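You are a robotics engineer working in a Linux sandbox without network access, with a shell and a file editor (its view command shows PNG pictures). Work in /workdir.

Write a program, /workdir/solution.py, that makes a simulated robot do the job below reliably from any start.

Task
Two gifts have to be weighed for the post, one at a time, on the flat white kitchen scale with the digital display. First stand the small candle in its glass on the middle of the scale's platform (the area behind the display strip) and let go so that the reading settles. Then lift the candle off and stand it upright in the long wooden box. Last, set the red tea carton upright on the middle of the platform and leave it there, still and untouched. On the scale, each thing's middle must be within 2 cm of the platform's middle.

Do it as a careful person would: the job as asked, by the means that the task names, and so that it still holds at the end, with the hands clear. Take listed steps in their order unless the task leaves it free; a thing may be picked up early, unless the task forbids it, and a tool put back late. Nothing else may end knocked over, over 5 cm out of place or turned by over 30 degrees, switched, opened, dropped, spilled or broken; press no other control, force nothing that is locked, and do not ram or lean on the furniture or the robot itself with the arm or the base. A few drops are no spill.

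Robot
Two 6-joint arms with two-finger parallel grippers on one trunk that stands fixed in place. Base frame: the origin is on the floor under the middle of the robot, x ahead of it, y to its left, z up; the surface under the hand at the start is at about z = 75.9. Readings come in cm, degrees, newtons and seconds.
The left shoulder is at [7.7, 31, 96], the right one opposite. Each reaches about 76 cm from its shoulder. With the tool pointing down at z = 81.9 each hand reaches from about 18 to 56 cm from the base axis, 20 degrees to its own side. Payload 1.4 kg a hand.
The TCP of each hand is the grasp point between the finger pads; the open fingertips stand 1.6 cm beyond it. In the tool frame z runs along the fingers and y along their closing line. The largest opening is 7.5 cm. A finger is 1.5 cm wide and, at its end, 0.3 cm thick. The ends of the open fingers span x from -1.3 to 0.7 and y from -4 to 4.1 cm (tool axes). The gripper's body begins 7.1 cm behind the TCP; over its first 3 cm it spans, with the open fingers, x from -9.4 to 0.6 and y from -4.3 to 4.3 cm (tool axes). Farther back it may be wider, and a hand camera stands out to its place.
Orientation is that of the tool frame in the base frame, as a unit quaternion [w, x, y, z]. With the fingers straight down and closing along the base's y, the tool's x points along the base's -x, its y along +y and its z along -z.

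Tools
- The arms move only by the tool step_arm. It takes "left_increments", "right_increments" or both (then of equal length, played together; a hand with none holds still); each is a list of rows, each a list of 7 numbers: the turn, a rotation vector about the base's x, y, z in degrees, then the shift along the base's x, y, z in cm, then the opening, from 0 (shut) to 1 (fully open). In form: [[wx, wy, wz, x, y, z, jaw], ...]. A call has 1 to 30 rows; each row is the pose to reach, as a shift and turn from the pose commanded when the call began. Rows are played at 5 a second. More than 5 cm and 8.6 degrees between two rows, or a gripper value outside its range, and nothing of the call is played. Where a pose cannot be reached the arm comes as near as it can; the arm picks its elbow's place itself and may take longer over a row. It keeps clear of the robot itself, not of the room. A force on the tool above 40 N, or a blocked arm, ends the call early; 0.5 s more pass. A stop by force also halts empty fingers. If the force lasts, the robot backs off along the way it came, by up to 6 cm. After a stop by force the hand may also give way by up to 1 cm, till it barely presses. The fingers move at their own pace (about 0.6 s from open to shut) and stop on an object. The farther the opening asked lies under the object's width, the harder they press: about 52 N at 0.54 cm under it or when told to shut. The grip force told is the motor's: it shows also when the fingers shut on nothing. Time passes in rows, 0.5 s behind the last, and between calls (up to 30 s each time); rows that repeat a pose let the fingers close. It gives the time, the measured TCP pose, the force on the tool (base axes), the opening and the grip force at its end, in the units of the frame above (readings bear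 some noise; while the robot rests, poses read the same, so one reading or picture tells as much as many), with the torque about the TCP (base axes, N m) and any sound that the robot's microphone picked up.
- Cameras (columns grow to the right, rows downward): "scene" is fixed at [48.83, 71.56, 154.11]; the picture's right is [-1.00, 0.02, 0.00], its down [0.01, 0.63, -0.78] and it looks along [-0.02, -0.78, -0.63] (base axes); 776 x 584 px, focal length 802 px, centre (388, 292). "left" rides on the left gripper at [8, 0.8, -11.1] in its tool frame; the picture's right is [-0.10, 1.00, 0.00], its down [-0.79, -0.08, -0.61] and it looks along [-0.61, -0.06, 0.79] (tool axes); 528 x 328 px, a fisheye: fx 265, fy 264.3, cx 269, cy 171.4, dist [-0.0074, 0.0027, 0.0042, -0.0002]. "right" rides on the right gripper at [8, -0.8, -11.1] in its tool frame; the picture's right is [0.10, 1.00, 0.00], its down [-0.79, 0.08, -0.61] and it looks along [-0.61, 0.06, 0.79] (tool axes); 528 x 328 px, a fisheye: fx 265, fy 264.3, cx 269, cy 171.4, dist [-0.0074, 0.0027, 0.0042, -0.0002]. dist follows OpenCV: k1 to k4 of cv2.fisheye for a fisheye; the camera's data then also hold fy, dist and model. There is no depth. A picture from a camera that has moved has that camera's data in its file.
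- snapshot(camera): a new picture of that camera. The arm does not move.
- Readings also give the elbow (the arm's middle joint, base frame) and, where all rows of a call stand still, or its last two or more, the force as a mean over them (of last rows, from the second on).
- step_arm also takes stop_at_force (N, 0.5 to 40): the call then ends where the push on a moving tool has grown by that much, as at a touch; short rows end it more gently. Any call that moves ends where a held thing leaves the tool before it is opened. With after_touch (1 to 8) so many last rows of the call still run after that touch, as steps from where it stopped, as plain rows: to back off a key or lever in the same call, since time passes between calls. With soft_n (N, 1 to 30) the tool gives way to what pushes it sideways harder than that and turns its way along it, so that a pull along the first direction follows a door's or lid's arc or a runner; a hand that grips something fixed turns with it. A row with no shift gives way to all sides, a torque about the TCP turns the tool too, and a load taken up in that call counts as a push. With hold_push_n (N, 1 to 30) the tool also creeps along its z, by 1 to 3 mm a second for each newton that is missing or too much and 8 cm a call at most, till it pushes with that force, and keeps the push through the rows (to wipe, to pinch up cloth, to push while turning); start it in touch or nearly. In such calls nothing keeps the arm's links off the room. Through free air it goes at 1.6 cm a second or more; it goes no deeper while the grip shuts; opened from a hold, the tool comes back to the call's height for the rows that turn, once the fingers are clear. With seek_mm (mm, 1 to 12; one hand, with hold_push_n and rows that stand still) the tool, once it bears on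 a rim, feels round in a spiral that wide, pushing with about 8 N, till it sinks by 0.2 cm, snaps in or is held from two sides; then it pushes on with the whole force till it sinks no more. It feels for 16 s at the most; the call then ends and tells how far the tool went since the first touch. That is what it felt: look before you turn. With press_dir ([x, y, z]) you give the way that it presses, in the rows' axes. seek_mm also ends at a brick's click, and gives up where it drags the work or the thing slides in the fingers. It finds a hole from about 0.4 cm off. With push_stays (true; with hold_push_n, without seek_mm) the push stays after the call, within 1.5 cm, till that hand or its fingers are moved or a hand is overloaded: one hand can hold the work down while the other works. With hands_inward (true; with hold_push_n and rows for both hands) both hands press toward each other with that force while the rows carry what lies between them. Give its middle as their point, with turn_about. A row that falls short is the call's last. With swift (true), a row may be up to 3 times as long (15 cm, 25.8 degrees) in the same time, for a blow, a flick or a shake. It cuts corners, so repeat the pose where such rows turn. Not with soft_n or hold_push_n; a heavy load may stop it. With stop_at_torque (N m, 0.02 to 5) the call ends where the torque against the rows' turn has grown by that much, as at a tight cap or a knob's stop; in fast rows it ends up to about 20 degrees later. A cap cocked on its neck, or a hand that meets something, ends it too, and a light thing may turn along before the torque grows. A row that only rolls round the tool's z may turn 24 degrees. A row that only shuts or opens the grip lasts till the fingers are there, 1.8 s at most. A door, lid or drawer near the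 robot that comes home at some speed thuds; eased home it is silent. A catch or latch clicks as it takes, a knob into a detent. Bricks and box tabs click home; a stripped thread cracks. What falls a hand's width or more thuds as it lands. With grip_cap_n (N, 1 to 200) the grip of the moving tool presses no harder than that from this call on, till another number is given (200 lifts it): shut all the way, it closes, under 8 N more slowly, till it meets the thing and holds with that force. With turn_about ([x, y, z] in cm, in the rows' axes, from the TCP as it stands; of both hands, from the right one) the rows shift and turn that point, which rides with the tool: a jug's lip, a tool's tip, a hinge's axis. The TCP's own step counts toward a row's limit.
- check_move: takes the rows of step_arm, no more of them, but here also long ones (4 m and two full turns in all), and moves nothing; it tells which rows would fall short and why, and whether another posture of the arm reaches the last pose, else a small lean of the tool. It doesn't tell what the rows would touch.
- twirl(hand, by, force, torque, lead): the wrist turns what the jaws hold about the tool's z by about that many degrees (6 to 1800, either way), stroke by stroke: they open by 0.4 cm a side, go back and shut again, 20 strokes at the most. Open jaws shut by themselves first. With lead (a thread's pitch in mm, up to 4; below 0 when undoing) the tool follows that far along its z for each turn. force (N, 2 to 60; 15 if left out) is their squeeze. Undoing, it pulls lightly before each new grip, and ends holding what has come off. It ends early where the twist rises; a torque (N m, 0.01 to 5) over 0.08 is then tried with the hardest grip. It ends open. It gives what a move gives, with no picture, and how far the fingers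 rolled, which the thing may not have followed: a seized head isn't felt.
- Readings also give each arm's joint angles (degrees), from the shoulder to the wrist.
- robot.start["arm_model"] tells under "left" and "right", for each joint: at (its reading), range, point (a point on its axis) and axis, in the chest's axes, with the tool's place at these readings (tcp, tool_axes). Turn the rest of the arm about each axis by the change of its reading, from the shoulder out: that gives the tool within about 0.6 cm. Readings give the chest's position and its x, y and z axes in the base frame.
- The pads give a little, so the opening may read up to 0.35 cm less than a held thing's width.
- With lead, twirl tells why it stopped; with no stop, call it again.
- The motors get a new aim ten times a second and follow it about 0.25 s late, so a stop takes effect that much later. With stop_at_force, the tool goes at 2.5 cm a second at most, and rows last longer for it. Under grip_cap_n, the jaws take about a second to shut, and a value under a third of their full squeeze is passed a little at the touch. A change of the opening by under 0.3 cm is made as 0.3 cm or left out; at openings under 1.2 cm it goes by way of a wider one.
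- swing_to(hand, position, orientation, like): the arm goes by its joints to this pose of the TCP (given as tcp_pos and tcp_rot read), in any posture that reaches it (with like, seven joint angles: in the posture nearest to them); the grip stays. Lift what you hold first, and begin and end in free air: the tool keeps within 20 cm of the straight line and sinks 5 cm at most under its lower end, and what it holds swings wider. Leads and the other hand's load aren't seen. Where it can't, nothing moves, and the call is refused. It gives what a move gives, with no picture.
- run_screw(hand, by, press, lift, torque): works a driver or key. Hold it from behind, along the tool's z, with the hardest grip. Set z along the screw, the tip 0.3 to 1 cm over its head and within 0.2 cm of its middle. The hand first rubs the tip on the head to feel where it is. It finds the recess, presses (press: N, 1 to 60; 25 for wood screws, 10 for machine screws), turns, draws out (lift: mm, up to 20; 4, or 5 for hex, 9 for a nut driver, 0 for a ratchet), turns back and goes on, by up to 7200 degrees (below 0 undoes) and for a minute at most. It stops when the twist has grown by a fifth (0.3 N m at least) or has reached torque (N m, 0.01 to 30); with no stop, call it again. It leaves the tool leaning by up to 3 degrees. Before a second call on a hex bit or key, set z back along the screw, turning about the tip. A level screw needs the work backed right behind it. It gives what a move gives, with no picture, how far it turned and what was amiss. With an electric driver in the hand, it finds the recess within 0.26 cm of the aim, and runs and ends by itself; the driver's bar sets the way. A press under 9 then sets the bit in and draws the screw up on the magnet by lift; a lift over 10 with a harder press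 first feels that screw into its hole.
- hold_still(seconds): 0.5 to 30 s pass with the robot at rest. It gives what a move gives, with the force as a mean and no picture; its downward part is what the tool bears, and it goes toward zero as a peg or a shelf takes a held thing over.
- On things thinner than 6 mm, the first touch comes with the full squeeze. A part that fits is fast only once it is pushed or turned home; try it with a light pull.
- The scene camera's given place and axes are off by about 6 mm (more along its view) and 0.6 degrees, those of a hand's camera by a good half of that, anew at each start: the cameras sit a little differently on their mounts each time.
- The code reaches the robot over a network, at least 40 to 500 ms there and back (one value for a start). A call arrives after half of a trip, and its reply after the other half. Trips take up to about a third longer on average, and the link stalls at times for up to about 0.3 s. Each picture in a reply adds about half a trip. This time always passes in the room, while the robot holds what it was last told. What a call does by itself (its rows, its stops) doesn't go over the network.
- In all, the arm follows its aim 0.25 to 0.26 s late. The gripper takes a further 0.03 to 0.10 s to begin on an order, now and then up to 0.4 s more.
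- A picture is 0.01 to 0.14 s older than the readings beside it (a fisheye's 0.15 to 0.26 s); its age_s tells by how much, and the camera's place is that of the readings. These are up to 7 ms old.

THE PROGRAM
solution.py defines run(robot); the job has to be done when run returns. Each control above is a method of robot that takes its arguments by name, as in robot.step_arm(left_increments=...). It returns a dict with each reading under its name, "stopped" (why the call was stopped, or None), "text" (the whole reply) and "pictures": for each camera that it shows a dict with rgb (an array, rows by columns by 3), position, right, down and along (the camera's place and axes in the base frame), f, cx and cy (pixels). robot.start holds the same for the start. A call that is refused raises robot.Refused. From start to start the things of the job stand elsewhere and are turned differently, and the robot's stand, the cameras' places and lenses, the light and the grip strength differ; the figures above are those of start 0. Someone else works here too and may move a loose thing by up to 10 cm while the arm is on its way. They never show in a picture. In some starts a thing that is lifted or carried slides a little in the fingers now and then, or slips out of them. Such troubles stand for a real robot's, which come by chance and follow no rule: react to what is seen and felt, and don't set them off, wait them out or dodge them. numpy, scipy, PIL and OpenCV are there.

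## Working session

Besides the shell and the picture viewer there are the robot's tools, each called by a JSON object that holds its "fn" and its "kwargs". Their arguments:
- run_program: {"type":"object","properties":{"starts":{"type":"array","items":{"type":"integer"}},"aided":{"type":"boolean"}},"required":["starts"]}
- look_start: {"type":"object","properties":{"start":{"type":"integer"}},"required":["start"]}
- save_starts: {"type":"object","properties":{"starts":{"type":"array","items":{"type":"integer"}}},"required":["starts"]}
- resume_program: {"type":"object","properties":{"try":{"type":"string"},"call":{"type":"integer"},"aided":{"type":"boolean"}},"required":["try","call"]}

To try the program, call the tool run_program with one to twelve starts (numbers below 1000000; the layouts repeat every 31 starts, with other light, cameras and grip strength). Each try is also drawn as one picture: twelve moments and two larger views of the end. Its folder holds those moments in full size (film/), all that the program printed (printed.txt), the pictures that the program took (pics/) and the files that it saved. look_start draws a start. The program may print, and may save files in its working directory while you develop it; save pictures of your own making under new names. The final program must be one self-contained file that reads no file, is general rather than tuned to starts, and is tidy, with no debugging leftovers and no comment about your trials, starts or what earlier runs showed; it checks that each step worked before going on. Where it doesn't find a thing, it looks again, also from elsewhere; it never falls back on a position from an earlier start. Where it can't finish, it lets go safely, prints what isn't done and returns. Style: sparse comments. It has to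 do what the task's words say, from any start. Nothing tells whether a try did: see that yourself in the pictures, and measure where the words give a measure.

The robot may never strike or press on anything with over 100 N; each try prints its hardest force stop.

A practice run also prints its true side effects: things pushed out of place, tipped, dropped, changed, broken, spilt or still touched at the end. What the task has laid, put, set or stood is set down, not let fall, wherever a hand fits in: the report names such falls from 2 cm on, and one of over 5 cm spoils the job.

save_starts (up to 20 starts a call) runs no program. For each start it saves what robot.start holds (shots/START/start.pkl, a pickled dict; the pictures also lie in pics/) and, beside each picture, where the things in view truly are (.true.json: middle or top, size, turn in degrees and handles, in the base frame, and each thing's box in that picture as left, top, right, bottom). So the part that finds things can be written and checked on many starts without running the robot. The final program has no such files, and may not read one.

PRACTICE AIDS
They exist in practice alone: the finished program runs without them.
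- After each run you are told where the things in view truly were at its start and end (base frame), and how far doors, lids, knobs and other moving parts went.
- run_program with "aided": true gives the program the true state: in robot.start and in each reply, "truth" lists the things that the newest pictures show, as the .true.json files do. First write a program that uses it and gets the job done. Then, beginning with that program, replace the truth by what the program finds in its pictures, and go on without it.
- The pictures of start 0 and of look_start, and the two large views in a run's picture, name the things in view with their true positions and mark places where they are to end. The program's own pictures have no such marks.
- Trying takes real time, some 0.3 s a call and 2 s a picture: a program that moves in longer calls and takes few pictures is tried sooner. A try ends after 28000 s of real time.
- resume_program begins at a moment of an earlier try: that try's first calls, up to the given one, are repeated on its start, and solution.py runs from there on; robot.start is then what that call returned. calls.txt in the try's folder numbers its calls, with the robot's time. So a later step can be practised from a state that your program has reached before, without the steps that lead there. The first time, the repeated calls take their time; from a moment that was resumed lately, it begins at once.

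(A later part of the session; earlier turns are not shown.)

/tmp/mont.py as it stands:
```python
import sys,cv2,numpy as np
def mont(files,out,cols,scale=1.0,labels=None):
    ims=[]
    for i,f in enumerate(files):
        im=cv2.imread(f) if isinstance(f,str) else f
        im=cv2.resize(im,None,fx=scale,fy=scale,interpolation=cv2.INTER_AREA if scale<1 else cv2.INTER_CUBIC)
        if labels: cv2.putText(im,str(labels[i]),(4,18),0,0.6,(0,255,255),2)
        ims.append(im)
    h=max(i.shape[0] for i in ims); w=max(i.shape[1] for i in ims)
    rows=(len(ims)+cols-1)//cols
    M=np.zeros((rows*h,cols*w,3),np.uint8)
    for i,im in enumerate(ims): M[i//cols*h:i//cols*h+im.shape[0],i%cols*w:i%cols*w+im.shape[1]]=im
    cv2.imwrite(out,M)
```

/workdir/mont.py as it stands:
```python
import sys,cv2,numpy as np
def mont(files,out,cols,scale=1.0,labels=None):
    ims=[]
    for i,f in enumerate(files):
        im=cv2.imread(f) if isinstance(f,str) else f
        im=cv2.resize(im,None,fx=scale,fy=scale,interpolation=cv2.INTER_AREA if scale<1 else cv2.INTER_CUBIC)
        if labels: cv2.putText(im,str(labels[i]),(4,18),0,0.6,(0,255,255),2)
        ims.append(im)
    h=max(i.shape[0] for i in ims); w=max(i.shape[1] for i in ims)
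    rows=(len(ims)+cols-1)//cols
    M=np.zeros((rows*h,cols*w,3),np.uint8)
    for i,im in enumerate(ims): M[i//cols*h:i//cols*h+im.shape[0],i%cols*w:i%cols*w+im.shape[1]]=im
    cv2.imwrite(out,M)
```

View /tmp/v/m0.png

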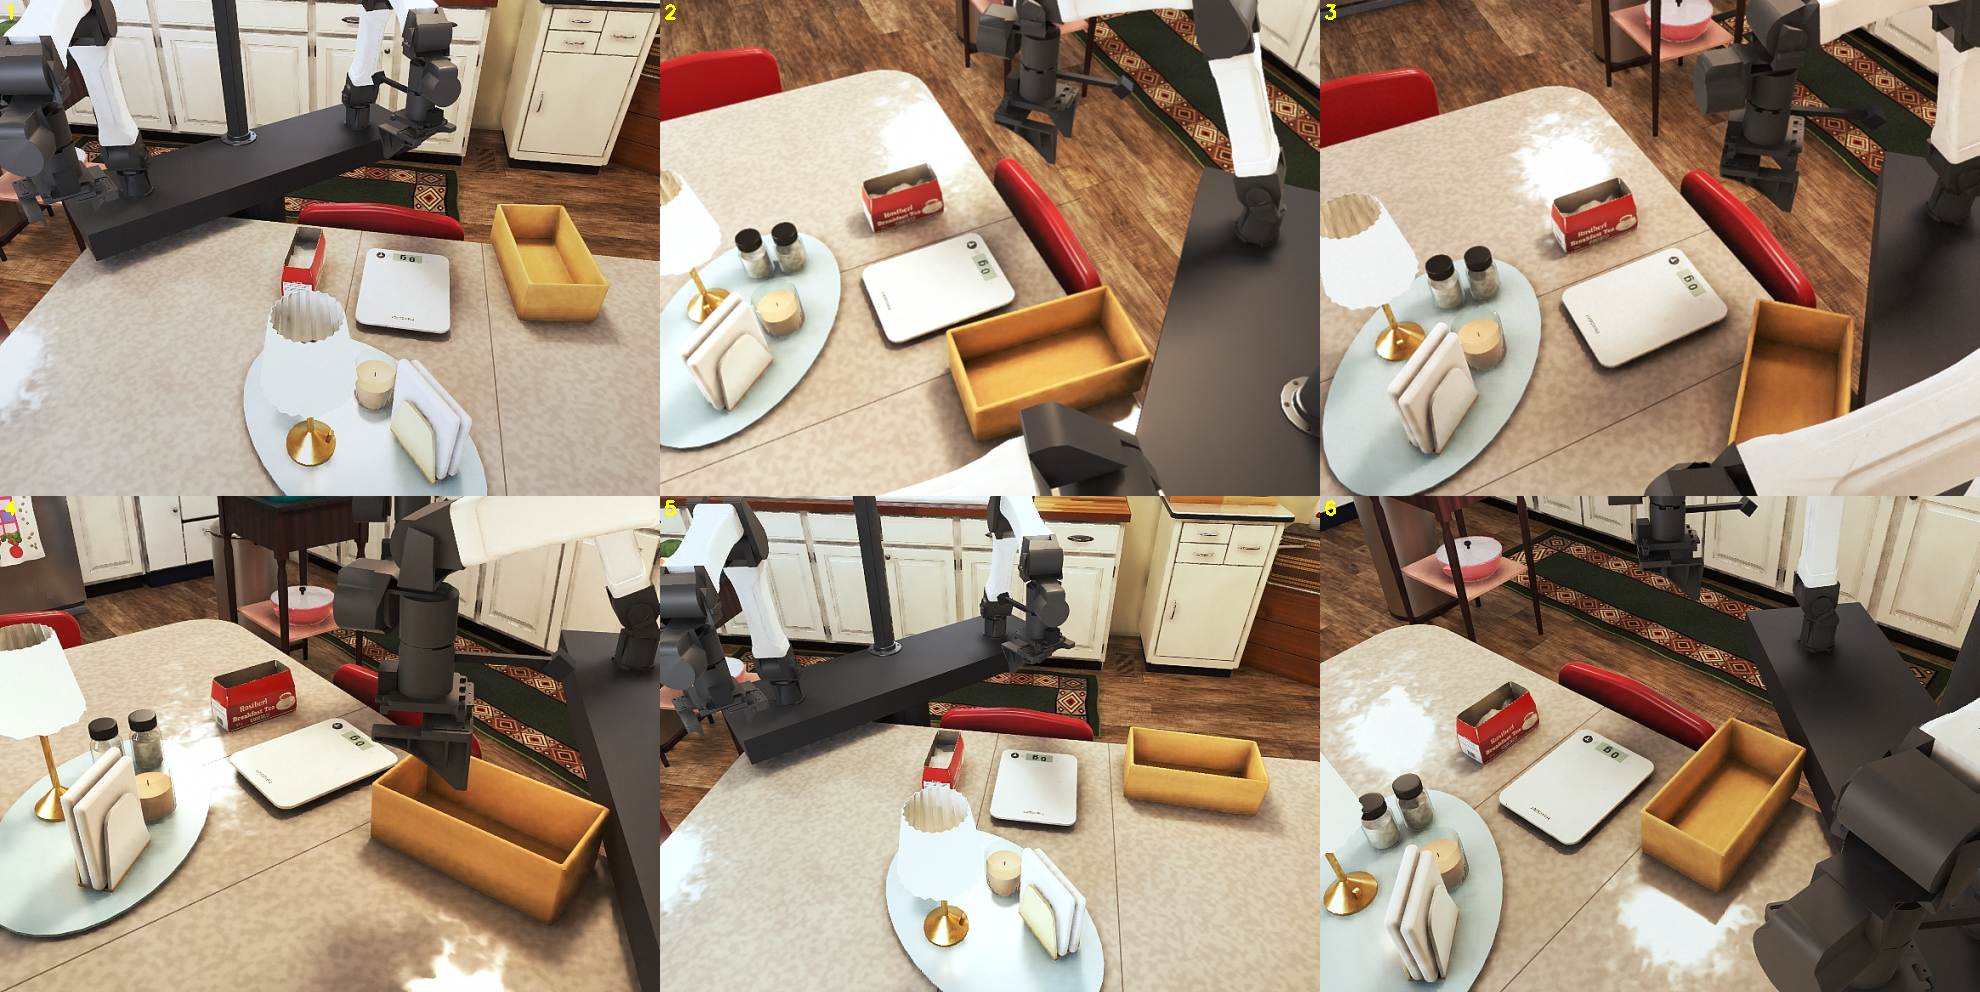

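View /tmp/v/m1.png

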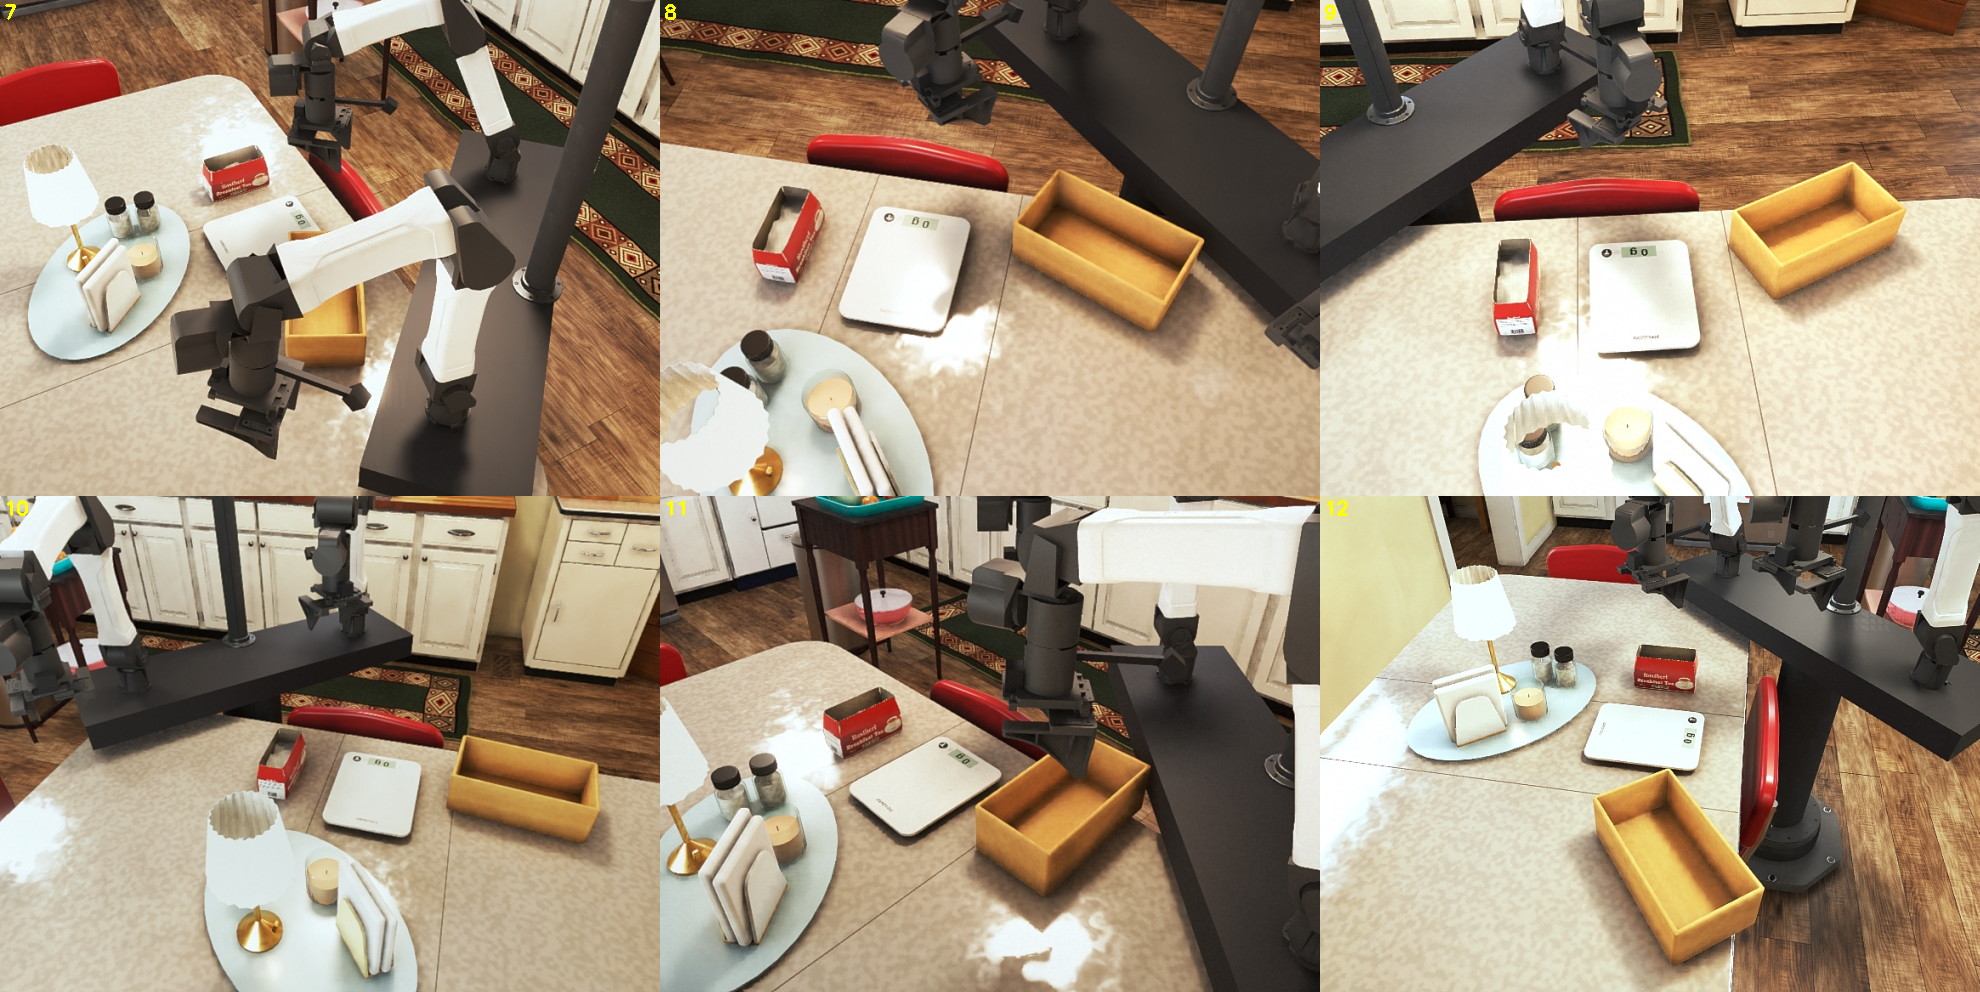

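View /tmp/v/m2.png

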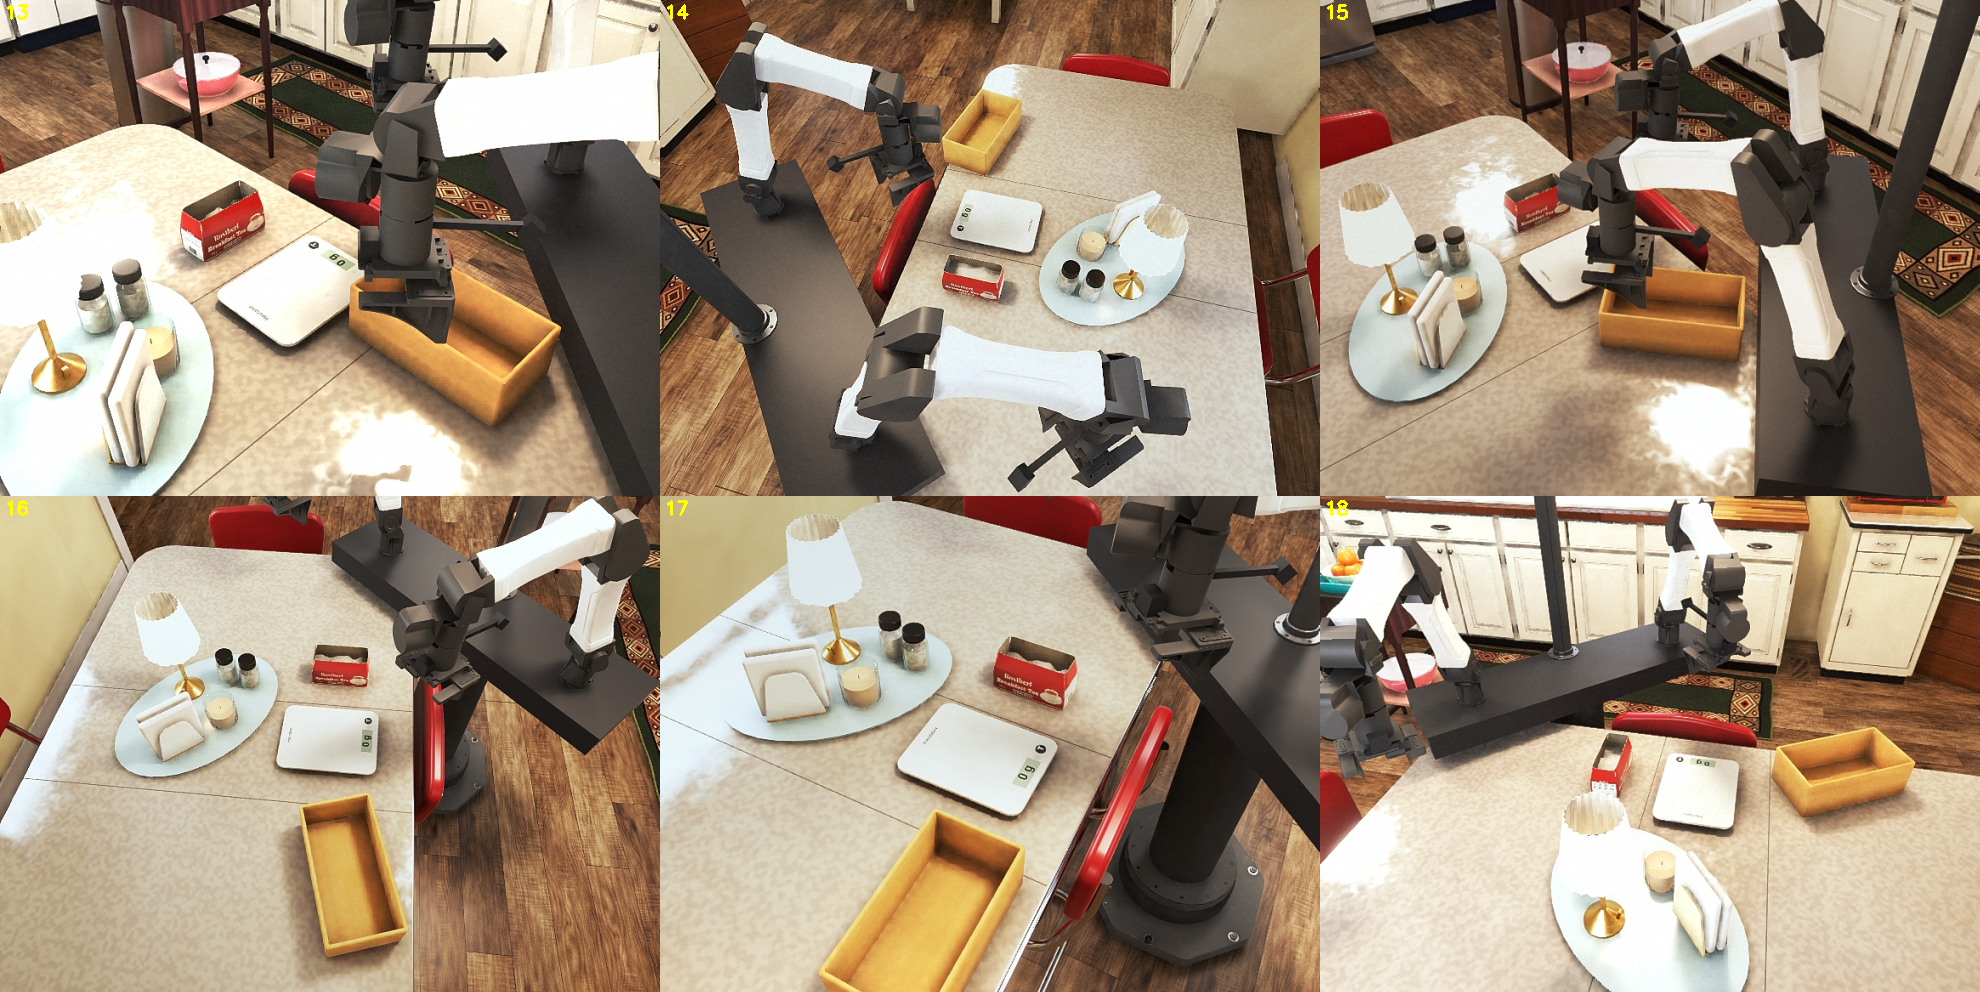

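```bash
cd /workdir; cat > /tmp/crop.py <<'E'
import json,cv2,numpy as np,sys
sys.path.insert(0,'/workdir')
from mont import mont
def crops(name,S,out,pad=1.0,cols=8,sz=240):
    ims=[];L=[]
    for s in S:
        for t in json.load(open(f'shots/{s}/pics/000_scene.true.json'))['things']:
            if t['name']==name and 'box' in t:
                l,tp,r,b=t['box']; im=cv2.imread(f'shots/{s}/pics/000_scene.png')
                c=((l+r)/2,(tp+b)/2); h=max(r-l,b-tp)*pad
                M=np.array([[sz/(2*h),0,sz/2-c[0]*sz/(2*h)],[0,sz/(2*h),sz/2-c[1]*sz/(2*h)]])
                ims.append(cv2.warpAffine(im,M,(sz,sz),flags=cv2.INTER_CUBIC));L.append(s)
    mont(ims,out,cols,1,L)
crops('jar candle',range(40),'/tmp/v/c.png',0.9)
crops('tea box',range(24),'/tmp/v/t.png',0.65)
E
python3 /tmp/crop.py; for s in 12 21 29 4 13; do python3 -c "
import json
seen=set()
for c in ['scene','left','right']:
  for t in json.load(open('shots/$s/pics/000_%s.true.json'%c))['things']:
    if t['name'] not in ('jar candle','tea box','peg box','kitchen scale','kitchen scale pan') and t['name'] not in seen: print($s,t); seen.add(t['name'])
"; done
```

```text
12 {'name': 'table pepper shaker', 'centre': [60.0, -21.8, 81.0], 'size': [4.8, 4.8, 8.5], 'yaw': 135.0, 'tilt': 0, 'foot_top_z': [76.8, 85.3], 'box': [275, 177, 304, 227]}
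12 {'name': 'kitchen scale tare button', 'centre': [45.9, 5.7, 77.9], 'handles': [[45.9, 5.7, 78.1]], 'moves': 'slides', 'axis': [0.0, 0.0, -1.0], 'now': -0.0, 'shut_open': [0.0, 0.2], 'box': [433, 260, 443, 268]}
12 {'name': 'table salt shaker', 'centre': [63.3, -26.5, 81.0], 'size': [4.8, 4.8, 8.5], 'yaw': 135.0, 'tilt': 0, 'foot_top_z': [76.8, 85.3], 'box': [247, 171, 277, 221]}
12 {'name': 'battery table lamp', 'centre': [72.8, -29.7, 89.8], 'size': [11.6, 11.6, 26.0], 'yaw': 135.0, 'tilt': 0, 'foot_top_z': [76.8, 102.8], 'box': [153, 82, 231, 234]}
12 {'name': 'oval tray', 'centre': [74.2, -22.6, 76.4], 'size': [42.6, 28.4, 0.8], 'yaw': -175.0, 'tilt': 0, 'foot_top_z': [76.0, 76.8], 'box': [102, 192, 325, 313]}
21 {'name': 'kitchen scale tare button', 'centre': [45.9, 5.7, 77.9], 'handles': [[45.9, 5.7, 78.1]], 'moves': 'slides', 'axis': [0.0, 0.0, -1.0], 'now': -0.0, 'shut_open': [0.0, 0.2], 'box': [405, 263, 415, 271]}
21 {'name': 'table salt shaker', 'centre': [63.3, -26.5, 81.0], 'size': [4.8, 4.8, 8.5], 'yaw': 135.0, 'tilt': 0, 'foot_top_z': [76.8, 85.3], 'box': [205, 201, 238, 248]}
21 {'name': 'table pepper shaker', 'centre': [60.0, -21.8, 81.0], 'size': [4.8, 4.8, 8.5], 'yaw': 135.0, 'tilt': 0, 'foot_top_z': [76.8, 85.3], 'box': [236, 203, 267, 251]}
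21 {'name': 'battery table lamp', 'centre': [72.8, -29.7, 89.8], 'size': [11.6, 11.6, 26.0], 'yaw': 135.0, 'tilt': 0, 'foot_top_z': [76.8, 102.8], 'box': [98, 132, 195, 269]}
29 {'name': 'kitchen scale tare button', 'centre': [45.9, 5.7, 77.9], 'handles': [[45.9, 5.7, 78.1]], 'moves': 'slides', 'axis': [0.0, 0.0, -1.0], 'now': -0.0, 'shut_open': [0.0, 0.2], 'box': [346, 299, 359, 310]}
29 {'name': 'table pepper shaker', 'centre': [60.0, -21.8, 81.0], 'size': [4.8, 4.8, 8.5], 'yaw': 135.0, 'tilt': 0, 'foot_top_z': [76.8, 85.3], 'box': [125, 389, 179, 455]}
29 {'name': 'table salt shaker', 'centre': [63.3, -26.5, 81.0], 'size': [4.8, 4.8, 8.5], 'yaw': 135.0, 'tilt': 0, 'foot_top_z': [76.8, 85.3], 'box': [84, 421, 141, 488]}
29 {'name': 'battery table lamp', 'centre': [72.8, -29.7, 89.8], 'size': [11.6, 11.6, 26.0], 'yaw': 135.0, 'tilt': 0, 'foot_top_z': [76.8, 102.8], 'box': [0, 399, 128, 584]}
29 {'name': 'oval tray', 'centre': [74.2, -22.6, 76.4], 'size': [42.6, 28.4, 0.8], 'yaw': -175.0, 'tilt': 0, 'foot_top_z': [76.0, 76.8], 'box': [29, 393, 291, 584]}
29 {'name': 'table lamp switch', 'centre': [74.7, -27.8, 79.3], 'handles': [[74.9, -27.7, 79.9]], 'moves': 'turns', 'axis': [0.71, -0.71, 0.0], 'pivot': [74.5, -28.0, 78.1], 'now': 50.0, 'shut_open': [0.0, 50.0], 'box': [101, 551, 112, 564]}
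4 {'name': 'kitchen scale tare button', 'centre': [54.4, -14.2, 77.9], 'handles': [[54.4, -14.2, 78.1]], 'moves': 'slides', 'axis': [0.0, 0.0, -1.0], 'now': -0.0, 'shut_open': [0.0, 0.2], 'box': [391, 267, 404, 275]}
4 {'name': 'wad of napkins', 'centre': [76.2, 22.7, 83.6], 'size': [11.5, 1.5, 12.5], 'yaw': -95.0, 'tilt': 0, 'foot_top_z': [77.4, 89.9], 'box': [86, 306, 169, 464]}
4 {'name': 'napkin holder', 'centre': [77.1, 22.6, 81.8], 'size': [10.0, 4.8, 10.0], 'yaw': -95.0, 'tilt': 0, 'foot_top_z': [76.8, 86.8], 'box': [87, 349, 177, 467]}
13 {'name': 'kitchen scale tare button', 'centre': [50.8, -17.7, 77.9], 'handles': [[50.8, -17.7, 78.1]], 'moves': 'slides', 'axis': [0.0, 0.0, -1.0], 'now': -0.0, 'shut_open': [0.0, 0.2], 'box': [363, 284, 375, 293]}
13 {'name': 'wad of napkins', 'centre': [72.7, 19.2, 83.6], 'size': [11.5, 1.5, 12.5], 'yaw': -95.0, 'tilt': 0, 'foot_top_z': [77.4, 89.9], 'box': [127, 387, 183, 549]}
13 {'name': 'napkin holder', 'centre': [73.5, 19.1, 81.8], 'size': [10.0, 4.8, 10.0], 'yaw': -95.0, 'tilt': 0, 'foot_top_z': [76.8, 86.8], 'box': [119, 430, 196, 548]}
```

View /tmp/v/c.png

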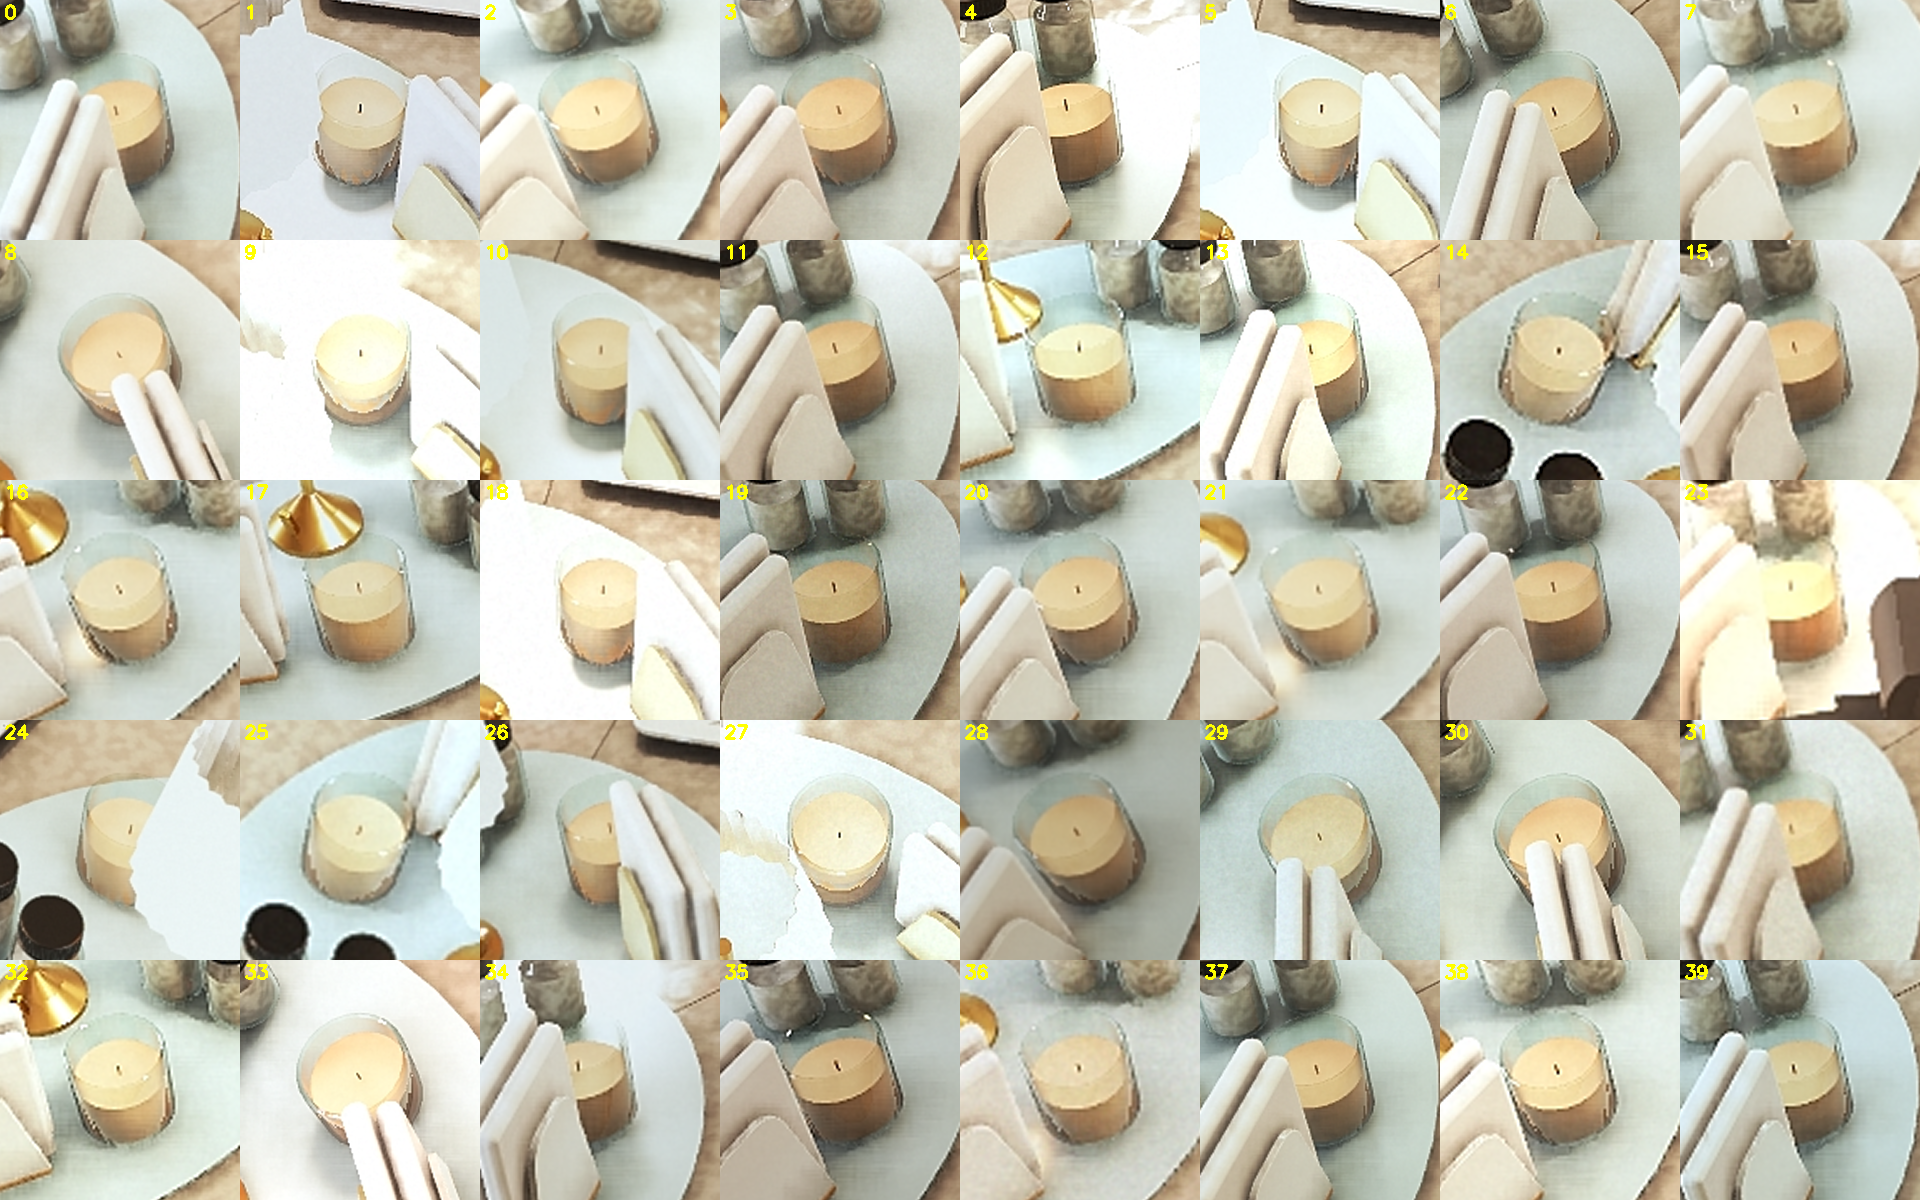

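View /tmp/v/t.png

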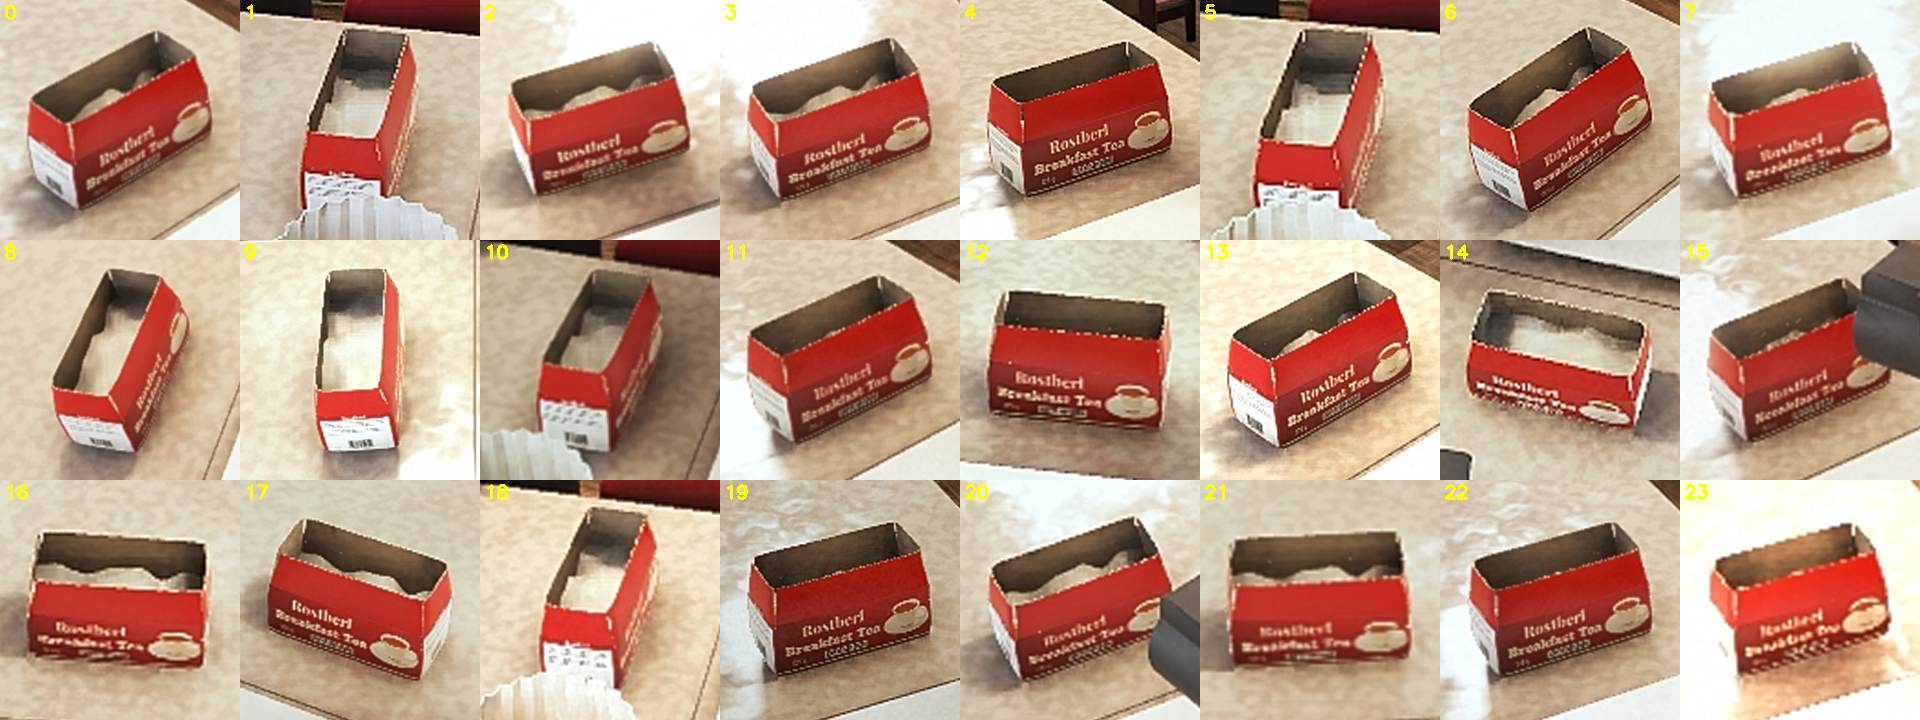

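```bash
mkdir -p /workdir/dev && cd /workdir/dev && cat > kin.py <<'E'
import numpy as np
from scipy.spatial.transform import Rotation as Rot

def unit(v):
    v=np.asarray(v,float); return v/np.linalg.norm(v)
def q2m(q): return Rot.from_quat([q[1],q[2],q[3],q[0]]).as_matrix()
def m2q(R):
    x,y,z,w=Rot.from_matrix(R).as_quat(); return [w,x,y,z]
def tool_rot(yaw,pitch,roll=0):
    return Rot.from_euler('ZYZ',[yaw,180-pitch,roll],degrees=True).as_matrix()

class Chain:
    def __init__(s,start,side):
        m=start['arm_model'][side]
        s.o=np.array(start['chest position'],float); s.C=np.array(start['chest axes'],float).T
        s.at=np.array(m['at']); s.ax=np.array(m['axis']); s.pt=np.array(m['point']); s.rng=np.array(m['range'])
        s.tcp=np.array(m['tcp']); s.R=np.array(m['tool_axes']).T
    def fk(s,q):
        R=np.eye(3); t=np.zeros(3); pts=[]
        for i in range(7):
            pts.append(s.o+s.C@(R@s.pt[i]+t))
            if not s.ax[i].any(): continue
            Ri=Rot.from_rotvec(unit(s.ax[i])*np.radians(q[i]-s.at[i])).as_matrix()
            t=t+R@(s.pt[i]-Ri@s.pt[i]); R=R@Ri
        return s.o+s.C@(R@s.tcp+t), s.C@R@s.R, np.array(pts)
E
python3 -c "
from kin import *
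import pickle
np.set_printoptions(precision=3,suppress=True)
print(tool_rot(0,0),tool_rot(0,45))
for st in [0,1,28]:
  d=pickle.load(open(f'../shots/{st}/start.pkl','rb'))
  print(d['chest position'],d['chest axes'])
  for side in ['left','right']:
    c=Chain(d,side)
    p,R,pts=c.fk([0,0,0,90,0,90,0])
    print(side,p,R.round(3).tolist(),pts.round(2).tolist(),c.rng.tolist())
    p,R,pts=c.fk([0,0,0,90,0,100,10]); print(p,R.round(3).tolist())
    print({k:(v if np.ndim(v)<2 else 0) for k,v in d['pictures'][side].items() if k in('f','fy','cx','cy','dist')}, d['pictures']['scene']['f'])
    P=d['pictures'][side]; Rt=q2m(d[side+'_tcp_rot'])
    print('cam in tool',Rt.T@(P['position']-d[side+'_tcp_pos']),Rt.T@P['along'],Rt.T@P['right'])
"

```

```text
[[-1.  0.  0.]
 [ 0.  1.  0.]
 [-0.  0. -1.]] [[-0.707  0.     0.707]
 [ 0.     1.     0.   ]
 [-0.707  0.    -0.707]]
[0.01, 0.0, 96.0] [[1.0, 0.0002, 0.0], [-0.0002, 1.0, 0.0], [0.0, 0.0, 1.0]]
left [ 56.532  30.006 124.001] [[-0.0, -0.0, 1.0], [-0.0, 1.0, 0.0], [-1.0, -0.0, -0.0]] [[6.0, 30.0, 91.91], [8.01, 30.0, 96.0], [8.01, 30.0, 96.0], [8.0, 30.0, 122.4], [32.5, 30.01, 128.4], [39.9, 30.01, 132.35], [43.43, 30.01, 128.4]] [[-148.0, 173.0], [-88.0, 118.0], [0.0, 0.0], [2.0, 175.0], [-88.0, 88.0], [2.0, 178.0], [-118.0, 118.0]]
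[ 56.412  32.142 124.068] [[0.03, -0.171, 0.985], [-0.171, 0.97, 0.174], [-0.985, -0.174, -0.0]]
{'f': 265.0, 'cx': 269.0, 'cy': 171.4, 'fy': 264.3, 'dist': array([-0.007,  0.003,  0.004, -0.   ])} 802.3
cam in tool [  8.033   0.758 -11.171] [-0.609 -0.06   0.791] [-0.1    0.995 -0.001]
right [ 56.542 -29.995 123.998] [[-0.0, -0.0, 1.0], [-0.0, 1.0, 0.0], [-1.0, 0.0, -0.0]] [[6.02, -30.0, 91.91], [8.02, -30.0, 96.0], [8.02, -30.0, 96.0], [8.02, -29.99, 122.4], [32.51, -29.99, 128.4], [39.91, -29.99, 132.35], [43.44, -30.0, 128.4]] [[-148.0, 173.0], [-88.0, 118.0], [0.0, 0.0], [2.0, 175.0], [-88.0, 88.0], [2.0, 178.0], [-118.0, 118.0]]
[ 56.422 -32.13  124.065] [[0.03, 0.171, 0.985], [0.171, 0.97, -0.174], [-0.985, 0.174, -0.0]]
{'f': 265.0, 'cx': 269.0, 'cy': 171.4, 'fy': 264.3, 'dist': array([-0.007,  0.003,  0.004, -0.   ])} 802.3
cam in tool [  7.926  -0.765 -11.183] [-0.609  0.06   0.791] [ 0.096  0.995 -0.003]
[0.01, 0.01, 96.01] [[1.0, 0.0, 0.0], [0.0, 1.0, 0.0], [0.0, 0.0, 1.0]]
left [ 56.546  30.007 124.006] [[-0.0, -0.0, 1.0], [0.0, 1.0, 0.0], [-1.0, 0.0, -0.0]] [[6.01, 30.01, 91.92], [8.01, 30.0, 96.01], [8.01, 30.0, 96.01], [8.01, 30.01, 122.41], [32.51, 30.01, 128.41], [39.92, 30.01, 132.36], [43.44, 30.01, 128.41]] [[-148.0, 173.0], [-88.0, 118.0], [0.0, 0.0], [2.0, 175.0], [-88.0, 88.0], [2.0, 178.0], [-118.0, 118.0]]
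[ 56.427  32.142 124.073] [[0.03, -0.171, 0.985], [-0.171, 0.97, 0.174], [-0.985, -0.174, -0.0]]
{'f': 265.0, 'cx': 269.0, 'cy': 171.4, 'fy': 264.3, 'dist': array([-0.007,  0.003,  0.004, -0.   ])} 613.8
cam in tool [  8.032   0.811 -11.161] [-0.609 -0.06   0.791] [-0.097  0.995  0.001]
right [ 56.552 -29.987 124.002] [[-0.0, -0.0, 1.0], [-0.0, 1.0, 0.0], [-1.0, -0.0, -0.0]] [[6.01, -29.99, 91.92], [8.01, -29.99, 96.01], [8.01, -29.99, 96.01], [8.01, -29.99, 122.41], [32.52, -29.99, 128.41], [39.92, -29.99, 132.35], [43.45, -29.99, 128.4]] [[-148.0, 173.0], [-88.0, 118.0], [0.0, 0.0], [2.0, 175.0], [-88.0, 88.0], [2.0, 178.0], [-118.0, 118.0]]
[ 56.432 -32.124 124.068] [[0.03, 0.171, 0.985], [0.171, 0.97, -0.174], [-0.985, 0.174, -0.0]]
{'f': 265.0, 'cx': 269.0, 'cy': 171.4, 'fy': 264.3, 'dist': array([-0.007,  0.003,  0.004, -0.   ])} 613.8
cam in tool [  8.081  -0.663 -11.19 ] [-0.609  0.06   0.791] [ 0.098  0.995 -0.   ]
[-0.43, -0.46, 96.01] [[1.0, -0.0002, 0.0042], [0.0002, 1.0, 0.004], [-0.0042, -0.004, 1.0]]
left [ 56.468  29.877 124.015] [[-0.0, 0.0, 1.0], [-0.0, 1.0, -0.0], [-1.0, -0.0, -0.0]] [[5.93, 29.89, 91.92], [7.94, 29.89, 96.01], [7.94, 29.89, 96.01], [7.94, 29.89, 122.41], [32.43, 29.88, 128.41], [39.84, 29.88, 132.37], [43.36, 29.88, 128.41]] [[-148.0, 173.0], [-88.0, 118.0], [0.0, 0.0], [2.0, 175.0], [-88.0, 88.0], [2.0, 178.0], [-118.0, 118.0]]
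[ 56.347  32.012 124.082] [[0.03, -0.171, 0.985], [-0.171, 0.97, 0.173], [-0.985, -0.174, -0.0]]
{'f': 265.0, 'cx': 269.0, 'cy': 171.4, 'fy': 264.3, 'dist': array([-0.007,  0.003,  0.004, -0.   ])} 636.7
cam in tool [  7.98    0.864 -11.123] [-0.611 -0.062  0.789] [-0.099  0.995  0.002]
right [ 56.442 -30.127 124.019] [[0.0, 0.0, 1.0], [-0.0, 1.0, -0.0], [-1.0, -0.0, 0.0]] [[5.92, -30.12, 91.92], [7.92, -30.11, 96.02], [7.92, -30.11, 96.02], [7.92, -30.11, 122.41], [32.42, -30.12, 128.41], [39.82, -30.12, 132.37], [43.35, -30.12, 128.41]] [[-148.0, 173.0], [-88.0, 118.0], [0.0, 0.0], [2.0, 175.0], [-88.0, 88.0], [2.0, 178.0], [-118.0, 118.0]]
[ 56.322 -32.262 124.085] [[0.03, 0.171, 0.985], [0.171, 0.97, -0.174], [-0.985, 0.174, 0.0]]
{'f': 265.0, 'cx': 269.0, 'cy': 171.4, 'fy': 264.3, 'dist': array([-0.007,  0.003,  0.004, -0.   ])} 636.7
cam in tool [  8.05   -0.724 -11.218] [-0.61   0.059  0.79 ] [0.098 0.995 0.001]
```

```bash
cd /workdir/dev && cat >> kin.py <<'E'

class Kin:
    """Closed-form kinematics, with the link lengths taken from the arm model."""
    def __init__(s,start,side):
        c=Chain(start,side); s.c=c
        tcp,R,p=c.fk([0,0,0,90,0,90,0])
        s.base=np.array([p[0][0],p[0][1],p[1][2]]); s.sign=np.sign(c.ax[0][2])
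        s.r0=p[1][0]-p[0][0]; s.l1=p[3][2]-p[1][2]
        f=p[4]-p[3]; s.l2=np.hypot(f[0],f[2]); s.bend=np.arctan2(f[2],f[0])
        s.l3=p[5][0]-p[4][0]
        s.off=R.T@(tcp-(p[4]+[s.l3,0,0]))
        s.lo,s.hi=np.delete(c.rng,2,0).T
    def ik(s,p,R):
        """returns q(6), slack of reach in cm"""
        W=np.asarray(p)-R@s.off-s.base
        az=np.arctan2(W[1],W[0]); e=np.array([np.cos(az),np.sin(az),0]); n=np.array([-e[1],e[0],0])
        z=R[:,2]; tot=np.arctan2(z@e,z[2])
        if tot<-np.pi/2: tot+=2*np.pi
        u=np.sin(tot)*e+np.cos(tot)*np.array([0,0,1])
        r=W@e-s.r0-s.l3*np.sin(tot); h=W[2]-s.l3*np.cos(tot)
        d=np.hypot(r,h); slack=s.l1+s.l2-d
        el=np.arccos(np.clip((d*d-s.l1**2-s.l2**2)/(2*s.l1*s.l2),-1,1))
        q2=np.arctan2(r,h)-np.arctan2(s.l2*np.sin(el),s.l1+s.l2*np.cos(el))
        q3=el+s.bend; q4=tot-q2-q3
        q5=np.arcsin(np.clip(z@n,-1,1))
        x0=np.cross(n,u)
        q6=np.arctan2(np.cross(x0,R[:,0])@z,x0@R[:,0])
        q=np.degrees([s.sign*az,q2,q3,q4,np.pi/2-s.sign*q5,s.sign*q6])
        return q,slack
E
python3 -c "
from kin import *
import pickle
np.set_printoptions(precision=2,suppress=True)
d=pickle.load(open(f'../shots/0/start.pkl','rb'))
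for side in ['left','right']:
  k=Kin(d,side); print(k.__dict__)
  for q in ([10,20,0,80,30,100,20],[-30,50,0,40,30,60,-70],[-30,50,0,60,70,120,100]):
    p,R,_=k.c.fk(q); print(q,k.ik(p,R))
"

```

```text
{'c': <kin.Chain object at 0x7fa9ffbb30e0>, 'base': array([ 6., 30., 96.]), 'sign': np.float64(-1.0), 'r0': np.float64(2.0019241145152975), 'l1': np.float64(26.39977771935756), 'l2': np.float64(25.2274211685664), 'bend': np.float64(0.24007463874852483), 'l3': np.float64(7.396914623132275), 'off': array([ 4.4 , -0.01, 16.63]), 'lo': array([-148.,  -88.,    2.,  -88.,    2., -118.]), 'hi': array([173., 118., 175.,  88., 178., 118.])}
[10, 20, 0, 80, 30, 100, 20] (array([  9.99,  19.99,  80.02,  30.  , 100.01,  20.  ]), np.float64(8.388188272552682))
[-30, 50, 0, 40, 30, 60, -70] (array([-30.01,  50.  ,  39.98,  30.02,  60.01, -70.  ]), np.float64(1.3451876233292808))
[-30, 50, 0, 60, 70, 120, 100] (array([-30.01,  49.98,  60.02,  69.99, 120.01, 100.  ]), np.float64(4.1494875706489225))
{'c': <kin.Chain object at 0x7fa9ff244410>, 'base': array([  6.02, -30.  ,  96.  ]), 'sign': np.float64(1.0), 'r0': np.float64(2.004119581727048), 'l1': np.float64(26.40123051950485), 'l2': np.float64(25.220018315832775), 'bend': np.float64(0.24001392381105133), 'l3': np.float64(7.398994010688462), 'off': array([ 4.4 , -0.  , 16.63]), 'lo': array([-148.,  -88.,    2.,  -88.,    2., -118.]), 'hi': array([173., 118., 175.,  88., 178., 118.])}
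[10, 20, 0, 80, 30, 100, 20] (array([ 10.01,  20.  ,  80.  ,  30.01, 100.  ,  20.  ]), np.float64(8.383254528097375))
[-30, 50, 0, 40, 30, 60, -70] (array([-30.  ,  50.01,  39.98,  30.02,  59.99, -70.01]), np.float64(1.3460073557820067))
[-30, 50, 0, 60, 70, 120, 100] (array([-29.99,  50.03,  59.94,  70.04, 120.  , 100.  ]), np.float64(4.1338157538082))
```

```bash
cd /workdir/dev && cat > lib.py <<'E'
import pickle, time
LOG=[]
def keep(tag,r):
    LOG.append((tag,r))
def dump():
    pickle.dump(LOG,open('log.pkl','wb'))
class Arm:
    def __init__(s,robot,side):
        s.robot=robot; s.side=side; s.kin=Kin(robot.start,side); s.last=robot.start
        s.p=np.array(robot.start[side+'_tcp_pos']); s.R=q2m(robot.start[side+'_tcp_rot']); s.jaw=1.0
    def read(s):
        return np.array(s.last[s.side+'_tcp_pos']),q2m(s.last[s.side+'_tcp_rot'])
    def line(s,p,R=None,jaw=None,step=3.0,turn=6.0,hold=0,tag='',**kw):
        R=s.R if R is None else R; jaw=s.jaw if jaw is None else jaw
        p=np.array(p,float)
        w=Rot.from_matrix(R@s.R.T).as_rotvec(degrees=True); d=p-s.p
        n=int(max(1,np.ceil(np.linalg.norm(d)/step),np.ceil(np.linalg.norm(w)/turn)))
        poses=[(s.p+d*k/n,Rot.from_rotvec(w*k/n,degrees=True).as_matrix()@s.R) for k in range(1,n+1)]+[(p,R)]*hold
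        return s.play(poses,jaw,tag,**kw)
    def play(s,poses,jaw,tag='',**kw):
        for i in range(0,len(poses),30):
            part=poses[i:i+30]
            rows=[[*map(float,Rot.from_matrix(R@s.R.T).as_rotvec(degrees=True)),*map(float,p-s.p),float(jaw)] for p,R in part]
            r=s.robot.step_arm(**{s.side+'_increments':rows},**kw)
            s.last=r; s.p,s.R=part[-1]; s.jaw=jaw
            r['cmd']=(s.side,s.p.copy(),s.R.copy()); keep(tag,r)
            pr,Rr=s.read()
            print(tag,s.side,'t',r['time_s'],'cmd',s.p.round(2),'err',(pr-s.p).round(2),Rot.from_matrix(Rr@s.R.T).as_rotvec(degrees=True).round(1),'F',r[s.side+'_contact_force'],'w',r[s.side+'_grip_width'],r[s.side+'_grasp_force'],r['stopped'],list(r.get('pictures',{})))
            if r['stopped']:
                print(r['text']); break
        return r
    def snap(s,cam=None,tag='snap'):
        r=s.robot.snapshot(camera=cam or s.side); keep(tag,r); return r
E
cat > e1.py <<'E'
def run(robot):
    import os
    print(os.getcwd(), os.listdir('.'), os.path.exists('/workdir/dev/kin.py'), [a for a in dir(robot) if not a.startswith('_')])
    keep('start',robot.start)
    L=Arm(robot,'left'); Rr=Arm(robot,'right')
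    r=L.line(L.p+[0,0,5]); print(r['text']); print(r.keys())
    cam=robot.start['pictures']['scene']
    v=cam['along']
    # side view: tool y along the view
    y=-v; z=unit(np.array([1,0,0])-y*y[0]); R=np.c_[np.cross(y,z),y,z]
    p=cam['position']+v*50+[8,0,0]
    print(L.kin.ik(p,R))
    L.line(p,R,hold=2,tag='side'); r=L.snap('scene','side'); print(r['text'])
    x=v; z=unit(np.array([1,0,0])-x*x[0]); R=np.c_[x,np.cross(z,x),z]
    print(L.kin.ik(p,R))
    L.line(p,R,hold=2,tag='front'); L.snap('scene','front')
    L.line(p,R,jaw=0,hold=3,tag='shut'); L.snap('scene','shut'); L.snap()
    L.line(p,R,jaw=1,hold=3,tag='open')
    for pos,yaw,pitch in (([48,16,110],-18,20),([55,14,102],-18,40),([62,11,98],-18,50),([66,10,96],-18,60)):
        L.line(pos,tool_rot(yaw,pitch),hold=2,tag='view'); L.snap(); L.snap('scene')
    dump()
E
cat > mk.sh <<'E'
#!/bin/bash
cd /workdir/dev; cat "$@" > /workdir/solution.py
E
chmod +x mk.sh; ./mk.sh kin.py lib.py e1.py
```

```text
(no output)
```

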